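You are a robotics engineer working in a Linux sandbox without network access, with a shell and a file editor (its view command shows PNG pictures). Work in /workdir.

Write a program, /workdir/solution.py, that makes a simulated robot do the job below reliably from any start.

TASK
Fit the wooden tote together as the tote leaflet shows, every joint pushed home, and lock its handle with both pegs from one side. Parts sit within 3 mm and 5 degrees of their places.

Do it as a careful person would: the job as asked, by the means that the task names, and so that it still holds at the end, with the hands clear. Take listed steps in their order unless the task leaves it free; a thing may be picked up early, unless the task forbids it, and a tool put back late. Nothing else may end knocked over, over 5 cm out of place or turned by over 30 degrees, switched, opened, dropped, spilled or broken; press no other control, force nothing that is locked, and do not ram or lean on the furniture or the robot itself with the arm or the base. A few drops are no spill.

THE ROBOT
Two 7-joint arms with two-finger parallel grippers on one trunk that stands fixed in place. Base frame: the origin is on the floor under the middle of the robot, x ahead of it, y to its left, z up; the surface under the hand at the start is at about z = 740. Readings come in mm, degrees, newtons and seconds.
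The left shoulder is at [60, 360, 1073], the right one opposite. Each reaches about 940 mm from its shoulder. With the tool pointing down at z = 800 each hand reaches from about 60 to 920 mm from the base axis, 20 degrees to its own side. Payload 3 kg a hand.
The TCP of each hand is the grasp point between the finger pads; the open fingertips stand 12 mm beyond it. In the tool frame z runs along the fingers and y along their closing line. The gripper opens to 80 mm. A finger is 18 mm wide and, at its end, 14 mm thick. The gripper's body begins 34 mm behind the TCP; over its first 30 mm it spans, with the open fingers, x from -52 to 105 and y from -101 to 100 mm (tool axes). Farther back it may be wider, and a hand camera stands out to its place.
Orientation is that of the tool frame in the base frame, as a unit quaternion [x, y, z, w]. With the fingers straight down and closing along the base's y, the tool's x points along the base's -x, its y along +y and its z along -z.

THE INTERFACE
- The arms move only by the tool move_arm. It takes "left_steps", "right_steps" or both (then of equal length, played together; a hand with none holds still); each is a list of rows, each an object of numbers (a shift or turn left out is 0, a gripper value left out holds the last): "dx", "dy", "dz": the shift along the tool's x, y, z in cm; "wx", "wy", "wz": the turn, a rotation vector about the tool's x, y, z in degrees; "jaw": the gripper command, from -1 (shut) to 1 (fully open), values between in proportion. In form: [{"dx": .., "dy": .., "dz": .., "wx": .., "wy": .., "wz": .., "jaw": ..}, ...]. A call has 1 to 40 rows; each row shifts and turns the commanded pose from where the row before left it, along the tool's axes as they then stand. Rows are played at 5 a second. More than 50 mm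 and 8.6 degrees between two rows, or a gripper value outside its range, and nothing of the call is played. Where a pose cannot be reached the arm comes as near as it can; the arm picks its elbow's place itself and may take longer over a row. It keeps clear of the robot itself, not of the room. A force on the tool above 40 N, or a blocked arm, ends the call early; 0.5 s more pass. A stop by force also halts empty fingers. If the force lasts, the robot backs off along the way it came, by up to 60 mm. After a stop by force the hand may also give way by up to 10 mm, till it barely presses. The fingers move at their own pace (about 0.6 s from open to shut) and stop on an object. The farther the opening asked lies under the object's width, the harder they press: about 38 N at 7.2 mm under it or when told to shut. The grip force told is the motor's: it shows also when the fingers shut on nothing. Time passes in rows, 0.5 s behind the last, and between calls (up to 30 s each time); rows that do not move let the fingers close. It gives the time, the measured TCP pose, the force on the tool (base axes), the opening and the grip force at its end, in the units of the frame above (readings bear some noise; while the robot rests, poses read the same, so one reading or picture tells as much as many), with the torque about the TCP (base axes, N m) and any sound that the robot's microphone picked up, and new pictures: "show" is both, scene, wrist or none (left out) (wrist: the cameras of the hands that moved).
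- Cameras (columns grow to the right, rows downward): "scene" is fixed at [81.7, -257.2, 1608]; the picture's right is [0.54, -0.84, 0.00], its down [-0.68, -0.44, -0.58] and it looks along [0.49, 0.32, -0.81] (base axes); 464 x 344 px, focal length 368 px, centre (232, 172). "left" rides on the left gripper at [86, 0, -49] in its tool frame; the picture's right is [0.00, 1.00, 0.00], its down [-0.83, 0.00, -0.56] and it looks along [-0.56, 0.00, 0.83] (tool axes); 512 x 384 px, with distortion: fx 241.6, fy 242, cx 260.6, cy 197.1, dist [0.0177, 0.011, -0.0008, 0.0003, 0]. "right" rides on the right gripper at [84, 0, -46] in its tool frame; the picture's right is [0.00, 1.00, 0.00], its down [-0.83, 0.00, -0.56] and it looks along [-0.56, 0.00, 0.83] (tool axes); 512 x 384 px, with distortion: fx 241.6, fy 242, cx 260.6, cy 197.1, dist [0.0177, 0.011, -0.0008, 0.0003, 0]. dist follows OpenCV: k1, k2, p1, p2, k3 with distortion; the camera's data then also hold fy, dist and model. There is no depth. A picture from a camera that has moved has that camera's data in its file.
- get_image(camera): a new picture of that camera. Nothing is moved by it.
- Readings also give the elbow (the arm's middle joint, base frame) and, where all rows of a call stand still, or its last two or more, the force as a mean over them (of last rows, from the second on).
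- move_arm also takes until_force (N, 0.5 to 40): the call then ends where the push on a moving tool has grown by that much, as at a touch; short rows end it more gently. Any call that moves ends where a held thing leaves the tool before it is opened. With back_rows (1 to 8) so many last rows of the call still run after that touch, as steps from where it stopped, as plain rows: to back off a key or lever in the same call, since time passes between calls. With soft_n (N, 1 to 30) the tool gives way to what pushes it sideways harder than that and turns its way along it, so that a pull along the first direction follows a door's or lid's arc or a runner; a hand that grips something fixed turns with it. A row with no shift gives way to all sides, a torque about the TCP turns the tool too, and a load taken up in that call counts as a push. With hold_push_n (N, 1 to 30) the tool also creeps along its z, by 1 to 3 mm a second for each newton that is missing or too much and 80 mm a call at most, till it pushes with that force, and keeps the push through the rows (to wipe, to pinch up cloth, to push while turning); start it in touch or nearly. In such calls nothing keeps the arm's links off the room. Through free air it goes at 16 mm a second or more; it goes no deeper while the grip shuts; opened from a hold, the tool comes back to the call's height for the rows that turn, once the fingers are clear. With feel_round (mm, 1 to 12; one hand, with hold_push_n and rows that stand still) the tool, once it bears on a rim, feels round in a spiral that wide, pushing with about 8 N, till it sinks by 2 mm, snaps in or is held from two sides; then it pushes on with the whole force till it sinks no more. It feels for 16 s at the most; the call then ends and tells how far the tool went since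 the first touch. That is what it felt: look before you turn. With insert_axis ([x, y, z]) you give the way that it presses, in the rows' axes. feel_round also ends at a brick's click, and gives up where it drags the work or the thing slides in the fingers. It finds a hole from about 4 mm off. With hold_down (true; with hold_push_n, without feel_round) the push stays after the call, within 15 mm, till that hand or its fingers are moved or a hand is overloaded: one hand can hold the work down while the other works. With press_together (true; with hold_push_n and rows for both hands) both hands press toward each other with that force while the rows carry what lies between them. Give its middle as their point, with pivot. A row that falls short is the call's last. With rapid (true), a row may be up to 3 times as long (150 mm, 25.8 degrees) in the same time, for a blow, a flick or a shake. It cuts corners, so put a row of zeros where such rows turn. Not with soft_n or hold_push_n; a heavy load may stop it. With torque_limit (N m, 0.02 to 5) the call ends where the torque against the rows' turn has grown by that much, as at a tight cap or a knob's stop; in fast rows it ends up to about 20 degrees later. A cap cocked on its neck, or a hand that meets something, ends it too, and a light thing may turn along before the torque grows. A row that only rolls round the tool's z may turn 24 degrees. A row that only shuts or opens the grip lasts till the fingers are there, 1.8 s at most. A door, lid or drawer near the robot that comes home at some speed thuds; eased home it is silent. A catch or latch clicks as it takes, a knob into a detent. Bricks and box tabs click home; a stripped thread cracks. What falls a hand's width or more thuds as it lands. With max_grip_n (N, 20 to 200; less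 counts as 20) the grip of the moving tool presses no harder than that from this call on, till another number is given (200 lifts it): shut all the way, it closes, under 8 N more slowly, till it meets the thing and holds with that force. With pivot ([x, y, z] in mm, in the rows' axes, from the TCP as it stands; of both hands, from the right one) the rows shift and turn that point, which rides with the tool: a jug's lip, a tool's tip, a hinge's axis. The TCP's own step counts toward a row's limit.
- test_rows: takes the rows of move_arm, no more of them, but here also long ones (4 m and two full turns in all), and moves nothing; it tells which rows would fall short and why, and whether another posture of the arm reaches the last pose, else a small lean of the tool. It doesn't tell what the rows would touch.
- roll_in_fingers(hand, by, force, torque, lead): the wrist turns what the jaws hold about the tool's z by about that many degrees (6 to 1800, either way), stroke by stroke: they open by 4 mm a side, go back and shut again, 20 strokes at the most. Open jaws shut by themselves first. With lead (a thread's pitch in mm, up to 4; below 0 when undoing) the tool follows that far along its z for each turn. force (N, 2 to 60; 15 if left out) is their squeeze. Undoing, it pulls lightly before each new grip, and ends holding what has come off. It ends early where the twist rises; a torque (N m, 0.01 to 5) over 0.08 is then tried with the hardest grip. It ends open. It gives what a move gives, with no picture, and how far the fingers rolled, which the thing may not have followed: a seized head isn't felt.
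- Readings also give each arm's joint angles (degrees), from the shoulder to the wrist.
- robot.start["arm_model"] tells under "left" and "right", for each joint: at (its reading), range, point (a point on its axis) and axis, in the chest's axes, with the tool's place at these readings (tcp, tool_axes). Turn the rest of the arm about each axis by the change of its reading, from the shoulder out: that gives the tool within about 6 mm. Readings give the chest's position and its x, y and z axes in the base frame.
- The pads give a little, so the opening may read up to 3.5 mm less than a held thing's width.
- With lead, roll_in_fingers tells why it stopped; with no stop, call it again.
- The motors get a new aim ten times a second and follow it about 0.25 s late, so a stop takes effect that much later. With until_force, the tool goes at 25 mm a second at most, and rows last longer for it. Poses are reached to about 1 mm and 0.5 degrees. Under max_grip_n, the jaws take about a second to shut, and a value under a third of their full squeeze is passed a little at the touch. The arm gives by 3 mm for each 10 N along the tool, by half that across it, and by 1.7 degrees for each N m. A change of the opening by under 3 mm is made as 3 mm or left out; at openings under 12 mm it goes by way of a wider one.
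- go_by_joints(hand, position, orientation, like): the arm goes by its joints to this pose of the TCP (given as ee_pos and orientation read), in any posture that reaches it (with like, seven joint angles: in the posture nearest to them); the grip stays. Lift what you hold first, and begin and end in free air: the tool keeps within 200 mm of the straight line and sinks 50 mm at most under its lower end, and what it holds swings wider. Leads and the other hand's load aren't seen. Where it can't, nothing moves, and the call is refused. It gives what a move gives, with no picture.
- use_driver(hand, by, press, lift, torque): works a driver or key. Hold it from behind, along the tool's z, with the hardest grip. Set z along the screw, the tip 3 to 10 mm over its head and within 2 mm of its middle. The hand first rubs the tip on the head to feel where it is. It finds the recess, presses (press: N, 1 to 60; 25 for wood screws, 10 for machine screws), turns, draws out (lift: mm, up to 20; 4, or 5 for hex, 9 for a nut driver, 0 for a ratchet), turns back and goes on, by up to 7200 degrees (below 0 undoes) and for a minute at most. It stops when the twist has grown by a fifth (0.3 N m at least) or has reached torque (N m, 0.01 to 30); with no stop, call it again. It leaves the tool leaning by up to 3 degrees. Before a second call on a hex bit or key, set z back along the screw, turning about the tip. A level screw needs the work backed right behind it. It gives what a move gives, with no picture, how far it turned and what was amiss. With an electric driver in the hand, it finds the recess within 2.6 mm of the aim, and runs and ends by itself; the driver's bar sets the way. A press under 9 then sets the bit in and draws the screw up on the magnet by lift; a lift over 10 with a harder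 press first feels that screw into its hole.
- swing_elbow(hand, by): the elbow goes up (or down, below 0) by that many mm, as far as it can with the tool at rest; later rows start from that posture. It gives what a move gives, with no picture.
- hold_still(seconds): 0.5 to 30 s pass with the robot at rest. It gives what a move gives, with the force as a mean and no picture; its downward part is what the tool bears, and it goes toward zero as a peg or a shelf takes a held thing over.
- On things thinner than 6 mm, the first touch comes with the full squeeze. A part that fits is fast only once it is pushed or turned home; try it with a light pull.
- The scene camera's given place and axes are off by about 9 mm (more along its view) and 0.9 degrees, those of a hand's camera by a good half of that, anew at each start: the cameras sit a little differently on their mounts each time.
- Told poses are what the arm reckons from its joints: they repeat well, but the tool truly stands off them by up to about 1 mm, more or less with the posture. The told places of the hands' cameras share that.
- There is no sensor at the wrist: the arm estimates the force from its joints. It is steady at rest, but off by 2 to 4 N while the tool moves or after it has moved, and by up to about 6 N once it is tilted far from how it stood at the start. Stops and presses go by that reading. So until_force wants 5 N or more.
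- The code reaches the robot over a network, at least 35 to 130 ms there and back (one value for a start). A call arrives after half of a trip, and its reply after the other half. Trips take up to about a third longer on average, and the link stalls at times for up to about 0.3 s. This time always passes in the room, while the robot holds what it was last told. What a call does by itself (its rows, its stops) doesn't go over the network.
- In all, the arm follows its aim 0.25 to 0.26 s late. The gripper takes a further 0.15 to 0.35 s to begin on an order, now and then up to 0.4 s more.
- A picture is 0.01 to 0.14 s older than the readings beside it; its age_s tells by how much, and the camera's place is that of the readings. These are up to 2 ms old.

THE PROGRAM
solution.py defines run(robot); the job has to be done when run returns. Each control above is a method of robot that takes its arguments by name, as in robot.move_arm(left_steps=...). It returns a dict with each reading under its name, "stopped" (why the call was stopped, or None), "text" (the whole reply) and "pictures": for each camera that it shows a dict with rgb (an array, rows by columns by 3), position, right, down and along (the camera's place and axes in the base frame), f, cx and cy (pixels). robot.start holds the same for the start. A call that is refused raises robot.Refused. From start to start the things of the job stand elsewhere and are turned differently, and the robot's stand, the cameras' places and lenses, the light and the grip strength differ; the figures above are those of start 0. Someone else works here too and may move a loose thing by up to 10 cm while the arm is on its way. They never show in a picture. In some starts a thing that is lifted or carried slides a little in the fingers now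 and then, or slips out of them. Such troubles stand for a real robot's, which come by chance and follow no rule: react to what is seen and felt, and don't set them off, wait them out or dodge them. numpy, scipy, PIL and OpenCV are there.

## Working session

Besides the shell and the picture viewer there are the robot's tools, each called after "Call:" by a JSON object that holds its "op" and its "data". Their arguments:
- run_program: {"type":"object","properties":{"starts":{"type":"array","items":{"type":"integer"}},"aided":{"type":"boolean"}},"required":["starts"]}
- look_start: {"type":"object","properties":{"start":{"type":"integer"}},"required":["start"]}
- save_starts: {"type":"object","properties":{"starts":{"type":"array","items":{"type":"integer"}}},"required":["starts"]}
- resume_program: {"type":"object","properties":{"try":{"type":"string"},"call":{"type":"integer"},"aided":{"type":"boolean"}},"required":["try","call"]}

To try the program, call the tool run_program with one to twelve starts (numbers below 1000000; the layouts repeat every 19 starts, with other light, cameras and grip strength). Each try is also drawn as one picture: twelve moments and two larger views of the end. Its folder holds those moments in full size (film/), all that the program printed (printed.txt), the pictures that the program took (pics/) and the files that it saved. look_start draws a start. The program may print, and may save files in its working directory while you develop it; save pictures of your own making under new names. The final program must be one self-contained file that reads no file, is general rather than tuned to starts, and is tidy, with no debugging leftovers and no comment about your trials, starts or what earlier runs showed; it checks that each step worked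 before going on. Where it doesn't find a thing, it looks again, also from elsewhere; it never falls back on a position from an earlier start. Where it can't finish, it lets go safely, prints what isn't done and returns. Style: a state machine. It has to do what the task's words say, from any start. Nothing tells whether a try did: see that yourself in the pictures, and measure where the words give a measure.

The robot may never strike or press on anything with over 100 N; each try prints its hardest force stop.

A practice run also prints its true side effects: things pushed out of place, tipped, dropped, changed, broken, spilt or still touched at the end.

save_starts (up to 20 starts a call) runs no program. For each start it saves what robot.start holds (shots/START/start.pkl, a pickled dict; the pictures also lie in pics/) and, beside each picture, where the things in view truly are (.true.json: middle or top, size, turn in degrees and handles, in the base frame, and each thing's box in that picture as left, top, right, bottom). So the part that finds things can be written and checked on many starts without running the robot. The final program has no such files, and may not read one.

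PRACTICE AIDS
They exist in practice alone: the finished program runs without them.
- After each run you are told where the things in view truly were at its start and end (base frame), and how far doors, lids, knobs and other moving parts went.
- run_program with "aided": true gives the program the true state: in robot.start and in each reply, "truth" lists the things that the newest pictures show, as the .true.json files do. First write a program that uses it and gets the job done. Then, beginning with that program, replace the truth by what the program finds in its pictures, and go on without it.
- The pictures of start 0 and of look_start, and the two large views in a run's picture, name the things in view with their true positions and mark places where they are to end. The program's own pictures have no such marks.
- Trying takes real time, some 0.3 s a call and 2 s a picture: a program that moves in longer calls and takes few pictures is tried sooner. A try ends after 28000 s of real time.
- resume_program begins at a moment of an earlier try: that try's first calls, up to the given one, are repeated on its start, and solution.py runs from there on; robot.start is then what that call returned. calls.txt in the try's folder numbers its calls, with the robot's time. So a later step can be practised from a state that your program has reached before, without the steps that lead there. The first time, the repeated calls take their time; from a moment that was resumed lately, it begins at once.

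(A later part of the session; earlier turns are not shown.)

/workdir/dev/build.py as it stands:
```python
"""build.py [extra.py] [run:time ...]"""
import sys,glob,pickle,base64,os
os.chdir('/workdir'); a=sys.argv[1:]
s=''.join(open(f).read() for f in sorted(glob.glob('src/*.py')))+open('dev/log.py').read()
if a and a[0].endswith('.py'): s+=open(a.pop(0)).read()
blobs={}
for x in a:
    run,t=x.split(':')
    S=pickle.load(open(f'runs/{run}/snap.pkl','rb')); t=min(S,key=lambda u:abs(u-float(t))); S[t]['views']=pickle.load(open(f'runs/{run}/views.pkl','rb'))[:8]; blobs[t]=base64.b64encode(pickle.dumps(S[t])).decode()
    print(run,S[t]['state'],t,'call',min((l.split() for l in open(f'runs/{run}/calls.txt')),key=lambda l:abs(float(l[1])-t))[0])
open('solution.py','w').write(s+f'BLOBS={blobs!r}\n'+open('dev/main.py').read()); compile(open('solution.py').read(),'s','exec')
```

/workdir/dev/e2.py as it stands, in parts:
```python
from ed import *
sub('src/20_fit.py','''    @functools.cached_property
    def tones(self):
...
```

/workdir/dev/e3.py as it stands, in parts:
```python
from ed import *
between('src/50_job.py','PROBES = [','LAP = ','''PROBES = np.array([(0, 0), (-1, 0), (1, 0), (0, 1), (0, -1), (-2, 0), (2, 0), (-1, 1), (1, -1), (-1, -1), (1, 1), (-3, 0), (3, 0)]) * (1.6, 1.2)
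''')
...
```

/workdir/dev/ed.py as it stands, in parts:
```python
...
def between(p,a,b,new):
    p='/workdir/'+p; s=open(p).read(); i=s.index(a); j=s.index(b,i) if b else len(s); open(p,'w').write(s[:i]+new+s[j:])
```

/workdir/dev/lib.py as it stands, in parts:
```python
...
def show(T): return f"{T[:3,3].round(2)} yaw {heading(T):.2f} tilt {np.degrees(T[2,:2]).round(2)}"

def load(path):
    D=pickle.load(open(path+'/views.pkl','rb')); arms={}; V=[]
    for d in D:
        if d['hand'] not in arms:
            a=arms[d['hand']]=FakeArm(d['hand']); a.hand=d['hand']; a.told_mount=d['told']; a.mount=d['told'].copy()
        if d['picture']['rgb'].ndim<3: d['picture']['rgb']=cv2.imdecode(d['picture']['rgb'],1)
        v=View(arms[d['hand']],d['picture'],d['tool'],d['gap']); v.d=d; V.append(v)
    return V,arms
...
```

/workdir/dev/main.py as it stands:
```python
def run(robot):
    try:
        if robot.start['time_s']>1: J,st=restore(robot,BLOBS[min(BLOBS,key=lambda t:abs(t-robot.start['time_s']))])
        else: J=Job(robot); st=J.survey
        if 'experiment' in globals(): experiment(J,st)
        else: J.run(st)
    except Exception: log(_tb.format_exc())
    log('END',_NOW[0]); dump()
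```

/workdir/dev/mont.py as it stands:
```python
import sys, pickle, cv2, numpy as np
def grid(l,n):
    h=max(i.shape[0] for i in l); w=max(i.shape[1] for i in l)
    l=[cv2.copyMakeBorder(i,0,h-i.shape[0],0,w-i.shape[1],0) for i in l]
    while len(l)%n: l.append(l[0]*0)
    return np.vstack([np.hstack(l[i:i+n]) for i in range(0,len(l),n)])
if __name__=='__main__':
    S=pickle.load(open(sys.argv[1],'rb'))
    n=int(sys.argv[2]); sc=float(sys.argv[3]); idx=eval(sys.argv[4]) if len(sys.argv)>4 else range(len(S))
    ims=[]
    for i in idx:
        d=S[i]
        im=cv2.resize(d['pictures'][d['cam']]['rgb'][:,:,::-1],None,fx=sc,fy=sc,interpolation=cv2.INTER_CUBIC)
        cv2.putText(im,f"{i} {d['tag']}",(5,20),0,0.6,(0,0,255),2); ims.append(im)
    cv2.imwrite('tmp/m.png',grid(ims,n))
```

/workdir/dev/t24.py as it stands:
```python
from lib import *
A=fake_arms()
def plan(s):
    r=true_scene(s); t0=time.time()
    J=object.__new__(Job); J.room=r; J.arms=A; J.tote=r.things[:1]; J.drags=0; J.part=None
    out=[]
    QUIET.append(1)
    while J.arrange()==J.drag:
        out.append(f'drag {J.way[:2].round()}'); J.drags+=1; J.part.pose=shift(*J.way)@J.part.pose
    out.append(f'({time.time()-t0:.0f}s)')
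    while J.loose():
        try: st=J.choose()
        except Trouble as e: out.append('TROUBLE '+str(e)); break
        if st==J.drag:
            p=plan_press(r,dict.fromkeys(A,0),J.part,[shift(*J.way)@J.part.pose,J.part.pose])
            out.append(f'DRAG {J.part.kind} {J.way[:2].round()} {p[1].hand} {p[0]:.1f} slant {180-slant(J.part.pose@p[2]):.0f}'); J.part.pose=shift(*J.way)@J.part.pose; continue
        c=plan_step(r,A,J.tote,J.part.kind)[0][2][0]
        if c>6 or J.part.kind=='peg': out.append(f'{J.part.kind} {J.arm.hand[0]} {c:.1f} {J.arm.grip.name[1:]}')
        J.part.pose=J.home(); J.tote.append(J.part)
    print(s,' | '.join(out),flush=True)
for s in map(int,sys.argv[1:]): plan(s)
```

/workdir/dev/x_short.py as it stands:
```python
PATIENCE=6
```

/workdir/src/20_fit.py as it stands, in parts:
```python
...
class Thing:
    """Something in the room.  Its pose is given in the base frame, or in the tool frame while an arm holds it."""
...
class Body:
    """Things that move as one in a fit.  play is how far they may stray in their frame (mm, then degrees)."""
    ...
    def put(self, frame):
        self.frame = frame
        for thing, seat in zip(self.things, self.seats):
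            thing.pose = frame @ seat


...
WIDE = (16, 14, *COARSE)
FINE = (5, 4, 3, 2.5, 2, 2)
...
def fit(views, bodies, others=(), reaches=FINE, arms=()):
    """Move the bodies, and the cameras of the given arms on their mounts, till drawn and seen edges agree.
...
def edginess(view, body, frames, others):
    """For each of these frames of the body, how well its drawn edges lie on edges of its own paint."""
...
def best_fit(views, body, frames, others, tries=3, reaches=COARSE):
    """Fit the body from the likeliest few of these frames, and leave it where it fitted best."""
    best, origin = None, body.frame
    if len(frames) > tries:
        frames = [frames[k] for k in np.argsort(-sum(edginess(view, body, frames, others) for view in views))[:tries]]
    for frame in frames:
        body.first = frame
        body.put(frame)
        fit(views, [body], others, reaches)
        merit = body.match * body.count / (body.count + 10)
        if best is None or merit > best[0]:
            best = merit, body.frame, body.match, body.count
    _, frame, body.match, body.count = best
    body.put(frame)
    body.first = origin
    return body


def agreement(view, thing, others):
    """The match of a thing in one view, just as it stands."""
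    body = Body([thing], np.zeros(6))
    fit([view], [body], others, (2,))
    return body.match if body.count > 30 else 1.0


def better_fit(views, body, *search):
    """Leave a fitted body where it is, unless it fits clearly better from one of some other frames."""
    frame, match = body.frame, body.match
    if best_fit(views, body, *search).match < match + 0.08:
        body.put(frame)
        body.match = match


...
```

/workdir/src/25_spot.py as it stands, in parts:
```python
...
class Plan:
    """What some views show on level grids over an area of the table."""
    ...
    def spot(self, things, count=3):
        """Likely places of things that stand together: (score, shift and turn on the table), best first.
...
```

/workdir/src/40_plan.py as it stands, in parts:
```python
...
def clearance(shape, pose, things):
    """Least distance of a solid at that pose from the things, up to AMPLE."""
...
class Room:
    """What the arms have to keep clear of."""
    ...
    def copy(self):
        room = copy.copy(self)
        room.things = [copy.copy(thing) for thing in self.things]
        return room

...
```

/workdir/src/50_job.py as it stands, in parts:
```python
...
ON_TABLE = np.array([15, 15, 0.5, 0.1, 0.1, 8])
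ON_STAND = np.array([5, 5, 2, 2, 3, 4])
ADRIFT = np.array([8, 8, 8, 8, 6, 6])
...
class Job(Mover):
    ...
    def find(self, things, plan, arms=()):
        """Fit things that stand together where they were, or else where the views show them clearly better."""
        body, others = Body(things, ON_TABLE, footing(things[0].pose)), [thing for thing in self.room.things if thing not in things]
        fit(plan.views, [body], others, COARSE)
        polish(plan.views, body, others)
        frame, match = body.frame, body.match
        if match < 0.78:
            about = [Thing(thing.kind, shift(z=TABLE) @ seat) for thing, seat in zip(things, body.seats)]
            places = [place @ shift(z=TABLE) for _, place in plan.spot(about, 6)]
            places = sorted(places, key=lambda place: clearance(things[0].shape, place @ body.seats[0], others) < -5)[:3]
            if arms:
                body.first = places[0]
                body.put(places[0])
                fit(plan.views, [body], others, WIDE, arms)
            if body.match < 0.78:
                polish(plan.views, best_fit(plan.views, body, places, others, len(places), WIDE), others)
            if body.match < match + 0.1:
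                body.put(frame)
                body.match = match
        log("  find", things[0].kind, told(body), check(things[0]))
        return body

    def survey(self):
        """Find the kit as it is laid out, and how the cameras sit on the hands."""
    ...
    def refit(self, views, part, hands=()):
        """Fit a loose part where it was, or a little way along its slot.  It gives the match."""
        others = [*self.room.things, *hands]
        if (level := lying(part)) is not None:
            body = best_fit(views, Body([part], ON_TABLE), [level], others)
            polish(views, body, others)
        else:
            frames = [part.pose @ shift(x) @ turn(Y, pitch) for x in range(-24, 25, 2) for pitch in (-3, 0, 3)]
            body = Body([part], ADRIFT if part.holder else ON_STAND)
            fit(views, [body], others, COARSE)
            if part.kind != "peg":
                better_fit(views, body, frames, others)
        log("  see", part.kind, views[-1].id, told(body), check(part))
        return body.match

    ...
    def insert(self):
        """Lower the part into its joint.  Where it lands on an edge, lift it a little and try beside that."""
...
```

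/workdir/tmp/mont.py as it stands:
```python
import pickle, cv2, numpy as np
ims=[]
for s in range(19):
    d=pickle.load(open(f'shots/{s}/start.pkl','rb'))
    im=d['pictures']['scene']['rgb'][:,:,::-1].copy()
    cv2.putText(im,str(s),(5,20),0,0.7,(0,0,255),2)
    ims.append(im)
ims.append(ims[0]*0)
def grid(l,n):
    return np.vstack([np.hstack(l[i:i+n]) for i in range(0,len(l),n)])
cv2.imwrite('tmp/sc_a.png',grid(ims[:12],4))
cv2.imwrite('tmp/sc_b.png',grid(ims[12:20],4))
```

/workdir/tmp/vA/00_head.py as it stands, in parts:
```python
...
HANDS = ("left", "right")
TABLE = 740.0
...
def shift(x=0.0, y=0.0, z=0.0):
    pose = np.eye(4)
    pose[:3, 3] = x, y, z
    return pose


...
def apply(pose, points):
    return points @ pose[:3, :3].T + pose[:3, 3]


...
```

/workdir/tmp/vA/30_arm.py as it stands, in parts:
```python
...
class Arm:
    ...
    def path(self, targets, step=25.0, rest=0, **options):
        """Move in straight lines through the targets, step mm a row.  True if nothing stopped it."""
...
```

```bash
cd /workdir && python - <<'EOF'
import sys; sys.path.insert(0,'dev')
from ed import *
between('src/20_fit.py','def better_fit(views, body, *search):',None,'''def better_fit(views, body, *search, margin=0.08):
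    """Leave a fitted body where it is, unless it fits clearly better from one of some other frames."""
    frame, match = body.frame, body.match
    if best_fit(views, body, *search).match < match + margin:
        body.put(frame)
        body.match = match


def polish(views, body, others):
    """Try a body on the table a little aside and further along its length, where only its ends tell the difference."""
    if body.match > 0.4:
        frames = [body.frame @ shift(x, y) for x in range(-40, 41, 2) for y in (-2, 0, 2)]
        better_fit(views, body, frames, others, 4, FINE[2:], margin=0.02)


''')
between('src/50_job.py','            body = Body([part], ADRIFT if part.holder else ON_STAND)\n            fit(','        log("  see"','''            body = best_fit(views, Body([part], ADRIFT if part.holder else ON_STAND), [part.pose] if part.kind == "peg" else frames, others)
''')
EOF
cd dev; cat > t44.py <<'EOF'
from lib import *
def log(*a): pass
def told(b): return ''
def check(t): return ''
N={'peg':'locking peg','long stand':'long board stand','short stand':'short board stand','peg rest':'peg rest'}
for run in sys.argv[1:]:
    V,A=load(glob.glob('/workdir/runs/'+run)[0]); t0=time.time()
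    tr=[x for v in V[:8] for x in v.d['truth']]
    J=object.__new__(Job); J.arms=[A[h] for h in HANDS]; J.room=Room([]); J.start_views=V[:2]; J.rounds=[V[2:8],[]]
    J.scan=lambda s: J.rounds.pop(0)
    M=[]; log=lambda *a: M.append(np.round(a[1],2)) if a[0]=='survey' else 0
    try: J.survey()
    except Trouble as e: print(e)
    E=[]
    for t in J.room.things:
        c=apply(t.pose,t.shape.bounds.mean(0)); L=[np.array(x['centre']) for x in tr if x['name']==N.get(t.kind,'tote '+t.kind)]
        if L: E.append(min(np.linalg.norm(p-c) for p in L))
    print(run,*M,np.round(E,1),f'{time.time()-t0:.0f}s',flush=True)
EOF
python t44.py 050_start10{0,1,2,3} & python t44.py 050_start10{4,5,6,7}; wait
```

```text
  find floor m 0.95/2418 [ 2.5 -3.   0.1 -0.   0.  -1.1] 
  find long stand m 0.90/2936 [ 0.  0. -0. -0. -0. -0.] 
  find short stand m 0.94/5693 [ 0.  0.  0. -0.  0.  0.] 
  find peg rest m 0.91/1941 [ 0. -0.  0.  0. -0.  0.] 
  find lid m 0.86/967 [ 0. -0. -0. -0.  0. -0.] 
  find handle m 0.95/1469 [-25.6  -0.2   0.   -0.    0.   -0.1] 
survey [np.float64(0.95), np.float64(0.9), np.float64(0.94), np.float64(0.91), np.float64(0.86), np.float64(0.94)] [array([ 6.08, -3.17, 10.98]), array([ 4.  , -2.73,  6.69])]
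050_start100 [1.  0.6 0.6 0.6 0.6 0.8 0.7 0.5 0.5 1.  1.5 1.6 1.6 0.5] 21s
  find floor m 0.87/1647 [ 8.2 -5.3  0.2  0.1 -0.2  1. ] 
  find long stand m 0.85/4180 [0. 0. 0. 0. 0. 0.] 
  find short stand m 0.84/5067 [ 0.  0.  0.  0. -0.  0.] 
  find peg rest m 0.78/2400 [0. 0. 0. 0. 0. 0.] 
  find lid m 0.84/1466 [-0.  0.  0. -0.  0. -0.] 
  find handle m 0.80/1783 [ 0. -0.  0. -0. -0. -0.] 
survey [np.float64(0.86), np.float64(0.86), np.float64(0.92), np.float64(0.83), np.float64(0.85), np.float64(0.93)] [array([-4.77,  4.24, -0.49]), array([-0.15, -1.74,  8.03])]
050_start104 [2.2 1.3 1.2 1.4 1.3 1.3 1.4 1.3 1.2 2.4 2.7 3.  2.5 1.2] 22s
  find floor m 0.88/2114 [ 1.2 -1.6 -0.   0.   0.  -2.5] 
  find long stand m 0.87/3460 [ 0.  0.  0. -0.  0.  0.] 
  find short stand m 0.93/4417 [ 0.  0.  0. -0.  0. -0.] 
  find peg rest m 0.86/1117 [-0.  0.  0. -0.  0. -0.] 
  find lid m 0.86/135 [ 0.  0. -0. -0.  0.  0.] 
  find handle m 0.96/1688 [ 0.  0.  0. -0.  0.  0.] 
survey [np.float64(0.89), np.float64(0.87), np.float64(0.93), np.float64(0.86), np.float64(0.86), np.float64(0.95)] [array([ 1.96, -0.61,  0.07]), array([-5.36, -4.76,  0.11])]
050_start101 [  0.6   0.7   0.5   0.6   0.5   0.7   0.8   0.5   0.4   1.3   1.7   1.1 342.    1. ] 20s
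  find floor m 0.89/1344 [-5.5 -2.8  0.1 -0.  -0.2 -0.6] 
  find long stand m 0.82/3706 [-0.  0. -0. -0. -0. -0.] 
  find short stand m 0.87/5109 [ 0. -0.  0. -0.  0.  0.] 
  find peg rest m 0.82/2337 [ 0.  0.  0. -0.  0.  0.] 
  find lid m 0.80/1143 [ 0.  0.  0. -0. -0. -0.] 
  find handle m 0.85/1669 [ 0.  0.  0. -0. -0.  0.] 
survey [np.float64(0.89), np.float64(0.84), np.float64(0.92), np.float64(0.83), np.float64(0.8), np.float64(0.91)] [array([-4.89, -1.12,  7.59]), array([ 1.7 , -2.62, -0.61])]
050_start105 [1.5 1.2 1.7 1.5 1.  1.3 1.7 1.7 1.3 2.7 2.1 2.3 2.5 1.4] 22s
  find floor m 0.90/1816 [ 2.4  1.4 -0.2  0.  -0.   0.2] 
  find long stand m 0.82/3970 [ 0. -0.  0. -0.  0. -0.] 
  find short stand m 0.92/4337 [-0.  0.  0.  0.  0. -0.] 
  find peg rest m 0.82/1163 [-0.  0.  0.  0. -0.  0.] 
  find lid m 0.88/1328 [-0.  0.  0. -0.  0.  0.] 
  find handle m 0.95/1757 [ 0. -0.  0.  0. -0. -0.] 
survey [np.float64(0.9), np.float64(0.82), np.float64(0.92), np.float64(0.84), np.float64(0.87), np.float64(0.96)] [array([-3.35, -2.44, 12.7 ]), array([-5.65, -0.76, -1.33])]
050_start102 [1.  0.9 1.  1.1 1.1 1.1 0.7 0.8 0.7 0.8 1.7 1.5 0.6 0.5] 20s
  find floor m 0.90/2612 [ 1.9  4.5 -0.4  0.1 -0.   1.3] 
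  find long stand m 0.88/4884 [-0. -0.  0. -0. -0.  0.] 
  find short stand m 0.89/4102 [-0.  0.  0.  0.  0. -0.] 
  find peg rest m 0.85/1306 [ 0.  0.  0. -0.  0. -0.] 
  find lid m 0.82/1413 [ 0.  0.  0.  0. -0.  0.] 
  find handle m 0.78/1188 [ 0.  0.  0. -0. -0.  0.] 
survey [np.float64(0.9), np.float64(0.88), np.float64(0.9), np.float64(0.87), np.float64(0.82), np.float64(0.78)] [array([ 3.19, -3.56,  8.22]), array([ 3.85, -1.96, -3.56])]
050_start106 [1.4 1.3 1.4 1.4 1.1 0.9 1.6 1.  1.4 1.  1.9 2.2 1.8 0.9] 20s
  find floor m 0.87/2592 [-6.4 -5.1 -0.4  0.2 -0.1 -1.4] 
  find long stand m 0.80/3799 [ 0.  0.  0.  0. -0. -0.] 
  find short stand m 0.85/4784 [-0.  0.  0. -0.  0. -0.] 
  find peg rest m 0.78/1971 [ 0. -0.  0.  0.  0. -0.] 
  find lid m 0.78/1127 [-0.  0.  0.  0.  0. -0.] 
  find handle m 0.86/1460 [ 0.  0.  0. -0. -0. -0.] 
survey [np.float64(0.87), np.float64(0.81), np.float64(0.9), np.float64(0.84), np.float64(0.78), np.float64(0.91)] [array([-4.64,  0.03,  1.87]), array([ 0.87,  4.09, 13.27])]
050_start103 [1.3 1.3 1.4 1.1 1.  1.  1.1 1.1 1.4 1.  2.  1.8 0.6 1.1] 22s
  find floor m 0.91/1604 [-0.7 -2.3 -0.1 -0.  -0.1  1.2] 
  find long stand m 0.88/3308 [ 0.  0.  0.  0. -0. -0.] 
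  find short stand m 0.93/5190 [-0.  0.  0. -0. -0.  0.] 
  find peg rest m 0.89/1322 [-0.  0.  0. -0. -0.  0.] 
  find lid m 0.85/1539 [ 0.  0.  0. -0. -0.  0.] 
  find handle m 0.94/1657 [-0.  0.  0. -0.  0. -0.] 
survey [np.float64(0.9), np.float64(0.88), np.float64(0.93), np.float64(0.88), np.float64(0.85), np.float64(0.95)] [array([-1.88,  1.79,  0.65]), array([-3.3 ,  6.97,  3.18])]
050_start107 [0.8 0.6 0.9 1.1 0.6 0.7 0.7 0.6 0.9 1.  2.  2.4 0.9 0.7] 20s
```

```bash
cd /workdir/dev; cat > t45.py <<'EOF'
from lib import *
V,A=load('/workdir/runs/050_start101'); T=[Thing(k,p) for k,p in V[8].d['things']]
for a in A.values(): a.mount=[v for v in V[8:] if v.arm is a][0].d['mount'].copy()
lid=[t for t in T if t.kind=='lid'][0]; print(show(lid.pose))
plan=Plan(V[:8]); O=[t for t in T if t is not lid]
for s,p in plan.spot([Thing('lid',shift(z=746))],6):
    t=Thing('lid',p@shift(z=746)); c=clearance(t.shape,t.pose,O); b=Body([t],ON_TABLE); fit(V[:8],[b],O,WIDE); print(round(s,2),show(p),round(c,1),round(b.match,2),b.count,show(b.frame))
EOF
python t45.py
```

```text
[568.37 443.36 746.22] yaw 89.48 tilt [0. 0.]
0.87 [780. 176.   0.] yaw 0.00 tilt [0. 0.] 14.0 0.79 1258 [778.92 177.35 746.46] yaw 1.74 tilt [0.   0.03]
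0.46 [620. 512.   0.] yaw 90.00 tilt [0. 0.] -4.6 0.47 133 [616.21 495.06 745.91] yaw 88.10 tilt [-0.  0.]
0.44 [624. 452.   0.] yaw 90.00 tilt [0. 0.] -8.6 0.43 118 [613.64 442.62 745.95] yaw 96.87 tilt [ 0. -0.]
0.44 [568. 448.   0.] yaw 96.00 tilt [0. 0.] -8.8 0.87 135 [568.13 446.16 746.04] yaw 90.39 tilt [-0.  0.]
0.42 [592. 464.   0.] yaw 0.00 tilt [0. 0.] -8.5 0.65 37 [588.76 460.45 746.03] yaw 0.60 tilt [-0.  0.]
0.42 [648. 460.   0.] yaw -36.00 tilt [0. 0.] -8.2 0.35 188 [644.13 463.56 745.99] yaw -37.56 tilt [ 0.   -0.01]
```

```bash
cd /workdir && python - <<'EOF'
import sys; sys.path.insert(0,'dev')
from ed import *
between('src/20_fit.py','    best, origin = None, body.frame','def agreement','''    fits, origin = [], body.frame
    if len(frames) > tries:
        frames = [frames[k] for k in np.argsort(-sum(edginess(view, body, frames, others) for view in views))[:tries]]
    for frame in frames:
        body.first = frame
        body.put(frame)
        fit(views, [body], others, reaches)
        fits.append((body.frame, body.match, body.count))
    few = 10 + 0.12 * max(count for _, _, count in fits)
    frame, body.match, body.count = max(fits, key=lambda found: found[1] * found[2] / (found[2] + few))
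    body.put(frame)
    body.first = origin
    return body


''')
between('src/50_job.py','            places = [place @ shift(z=TABLE) for _, place in plan.spot(about, 6)]','            if arms:','''            spots = [(score - 0.3 * (clearance(things[0].shape, place @ about[0].pose, others) < -4), place) for score, place in plan.spot(about, 6)]
            spots.sort(key=lambda spot: -spot[0])
            places = [place @ shift(z=TABLE) for score, place in spots[:3] if score > spots[0][0] - 0.25]
''')
EOF
cd dev; sed -i 's/^def log(\*a): pass/def log(*a): pass\nimport builtins/; s/    try: J.survey()/    globals()["log"]=log\n    try: J.survey()/' t44.py; grep -n "def log\|QUIET" lib.py | head -5; (python t44.py 050_start10{0,1,3} 046_start7{1,2,3,4} 045_start{66,70} | grep -v "^  find\|^survey" ) & (python t44.py 045_start{77,78} 042_start5{3,5,8} 044_start6{0,4} 039_start4{1,4} | grep -v "^  find\|^survey"); wait
```

```text
88:QUIET=[]
89:def log(*a): QUIET or print(*a)
050_start100 [1.  0.6 0.6 0.6 0.6 0.8 0.7 0.5 0.5 1.  1.5 1.6 1.6 0.5] 20s
050_start101 [0.6 0.7 0.5 0.6 0.6 0.8 0.8 0.5 0.4 1.3 1.7 1.1 1.2 1. ] 18s
050_start103 [1.3 1.3 1.4 1.1 1.  1.  1.1 1.1 1.4 1.  2.  1.8 0.6 1.1] 19s
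046_start71 [0.6 0.3 0.4 0.6 1.  0.6 0.5 0.2 0.3 0.7 1.6 2.  1.3 0.4] 20s
046_start72 [0.8 0.2 0.6 0.6 0.4 0.6 0.5 0.6 1.1 1.  2.7 2.4 1.4 0.7] 21s
046_start73 [1.  1.4 1.4 1.3 0.9 1.3 1.3 1.1 1.4 0.5 1.  0.9 0.7 0.4] 20s
046_start74 [0.7 1.5 1.4 1.4 1.4 1.5 1.1 0.7 0.7 1.2 1.5 1.3 1.  0.8] 19s
045_start66 [0.6 2.  1.3 2.  2.  1.4 1.6 1.7 1.6 1.9 2.8 3.1 2.  1.6] 22s
045_start70 [1.3 1.1 1.4 1.4 1.3 1.1 1.1 0.9 1.3 1.1 1.6 1.6 1.1 1.2] 19s
045_start77 [0.8 0.9 1.3 1.  0.8 0.7 1.7 1.6 1.5 1.8 0.7 0.7 1.7 1.4] 19s
045_start78 [1.4 1.3 1.1 1.4 1.3 1.4 1.3 1.3 1.3 0.5 1.3 1.6 0.9 0.7] 32s
042_start53 [0.9 0.9 0.7 0.8 0.6 0.4 0.3 0.4 0.2 1.3 1.3 2.2 1.4 0.9] 19s
042_start55 [0.5 1.4 0.9 0.8 0.8 0.9 1.1 1.4 0.9 1.6 1.7 1.8 1.7 1.1] 20s
042_start58 [0.3 0.7 0.7 0.6 0.6 0.7 0.3 0.2 0.3 1.1 1.6 1.8 1.2 1. ] 20s
044_start60 [1.  1.4 1.4 1.4 1.  1.3 1.  1.2 1.3 0.3 1.4 1.1 0.9 0.7] 20s
044_start64 [1.  0.5 0.5 0.6 0.6 0.7 1.2 1.1 1.3 1.9 2.3 2.1 1.9 0.9] 20s
039_start41 [1.4 1.  0.9 1.  1.  1.2 0.9 0.9 0.9 2.2 2.6 2.4 2.  0.7] 20s
039_start44 [0.6 0.7 0.5 0.7 0.6 0.6 0.5 0.4 0.4 1.4 1.8 1.3 1.4 0.9] 18s
```

```bash
cd /workdir/dev; (python t24.py 0 1 2 3 4 5 6 7 8 9 | cut -c1-230) > ../tmp/a.txt & (python t24.py 10 11 12 13 14 15 16 17 18 | cut -c1-230) > ../tmp/b.txt; wait; cat ../tmp/a.txt ../tmp/b.txt | sed 's/np.float64//g'; grep -n "== choose\|Trouble" ../runs/050_start101/log.txt | tail -14
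```

```text
Still running in the background as job /tmp/bash_jobs.1000/ea67ea171759 (pid 11450).
```

```bash
cat /tmp/bash_jobs.1000/ea67ea171759/stdout
```

```text
0 (9s) | divider l 6.7 (0, 40, 0, 0) | peg r 7.7 (180, 0, 0, 0) | peg l 8.1 (180, 15, 0, 0)
1 drag [25.  0.] | (111s) | divider l 7.2 (0, 10, 0, 0) | handle r 7.2 (0, 0, 14, 10) | peg r 6.9 (180, 15, 0, 0) | peg l 5.9 (180, 0, 0, 0)
2 (9s) | divider l 7.2 (0, 10, 0, 0) | peg r 5.6 (180, 0, 0, 0) | peg l 7.5 (180, 15, 0, 0)
3 (9s) | divider l 7.0 (0, 10, 0, 0) | divider l 6.8 (0, 10, 0, 0) | peg r 5.3 (180, 0, 0, 0) | peg l 4.1 (180, 0, 0, 0)
4 (8s) | divider l 7.0 (0, 40, 0, 0) | handle l 8.1 (180, 20, 14, 10) | peg l 5.1 (180, 0, 0, 0) | peg r 5.2 (180, 0, 0, 0)
5 (9s) | divider l 6.8 (0, 40, 0, 0) | handle r 6.0 (0, 0, 14, 10) | peg r 6.6 (180, 0, 0, 0) | peg l 8.9 (180, 15, 0, 0)
6 (7s) | divider l 6.9 (0, 40, 0, 0) | peg l 4.7 (180, 0, 0, 0) | peg r 4.3 (180, 0, 0, 0)
7 (8s) | divider l 7.0 (0, 40, 0, 0) | peg r 5.7 (180, 0, 0, 0) | peg l 4.9 (180, 0, 0, 0)
8 (9s) | divider l 6.9 (0, 40, 0, 0) | divider l 7.4 (180, 40, 0, 0) | peg r 5.6 (180, 0, 0, 0) | peg l 7.5 (180, 0, 0, 0)
9 (8s) | divider l 6.9 (0, 40, 0, 0) | peg r 7.4 (180, 30, 0, 0) | peg r 8.6 (180, 30, 0, 0)
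10 (68s) | divider l 7.0 (0, 40, 0, 0) | divider l 7.7 (180, 40, 0, 0) | peg r 6.1 (180, 0, 0, 0) | peg l 10.7 (180, 15, 0, 0)
11 (7s) | divider l 6.9 (0, 35, 0, 0) | divider l 6.7 (0, 40, 0, 0) | peg r 4.9 (180, 0, 0, 0) | peg l 4.1 (180, 0, 0, 0)
12 (7s) | divider l 6.9 (0, 40, 0, 0) | peg l 5.3 (180, 0, 0, 0) | peg r 6.0 (180, 0, 0, 0)
13 (8s) | divider l 7.0 (0, 10, 0, 0) | divider l 6.8 (0, 10, 0, 0) | peg r 5.7 (180, 0, 0, 0) | peg l 7.0 (180, 15, 0, 0)
14 (21s) | divider l 7.1 (0, 10, 0, 0) | DRAG handle [-22.  12.] right 2.4 slant 15 | peg r 7.5 (180, 0, 0, 0) | peg l 6.2 (180, 0, 0, 10)
15 drag [-52. -30.] | (166s) | side r 7.3 (180, 0, 0, 0) | divider l 7.1 (0, 10, 0, 0) | divider l 7.4 (180, 35, 0, 0) | peg r 5.0 (180, 0, 0, 0) | peg l 4.0 (180, 0, 0, 0)
16 (9s) | divider l 7.1 (0, 10, 0, 0) | peg r 6.3 (180, 30, 0, 0) | peg r 8.8 (180, 30, 0, 0)
17 drag [22. 12.] | (72s) | divider l 6.6 (0, 40, 0, 0) | divider l 7.4 (180, 45, 0, 0) | peg r 5.2 (180, 0, 0, 0) | peg l 4.5 (180, 0, 0, 0)
18 (170s) | divider l 7.0 (0, 40, 0, 0) | peg r 6.8 (180, 15, 0, 0) | peg r 9.4 (180, 30, 0, 0)
175:== choose t=302.9 real=297
204:== choose t=347.7 real=337
208:Trouble: the lid is not where it was
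239:== choose t=612.5 real=569
266:== choose t=667.1 real=612
271:Trouble: the handle is not where it was
284:== choose t=759.2 real=687
290:Trouble: the fingers did not get round the handle
302:== choose t=842.1 real=750
308:Trouble: the fingers did not get round the handle
319:== choose t=928.4 real=813
325:Trouble: the fingers did not get round the handle
336:== choose t=1012.8 real=869
342:Trouble: the fingers did not get round the handle
```

```bash
cd /workdir && python dev/build.py dev/x_short.py
```

```text
(no output)
```

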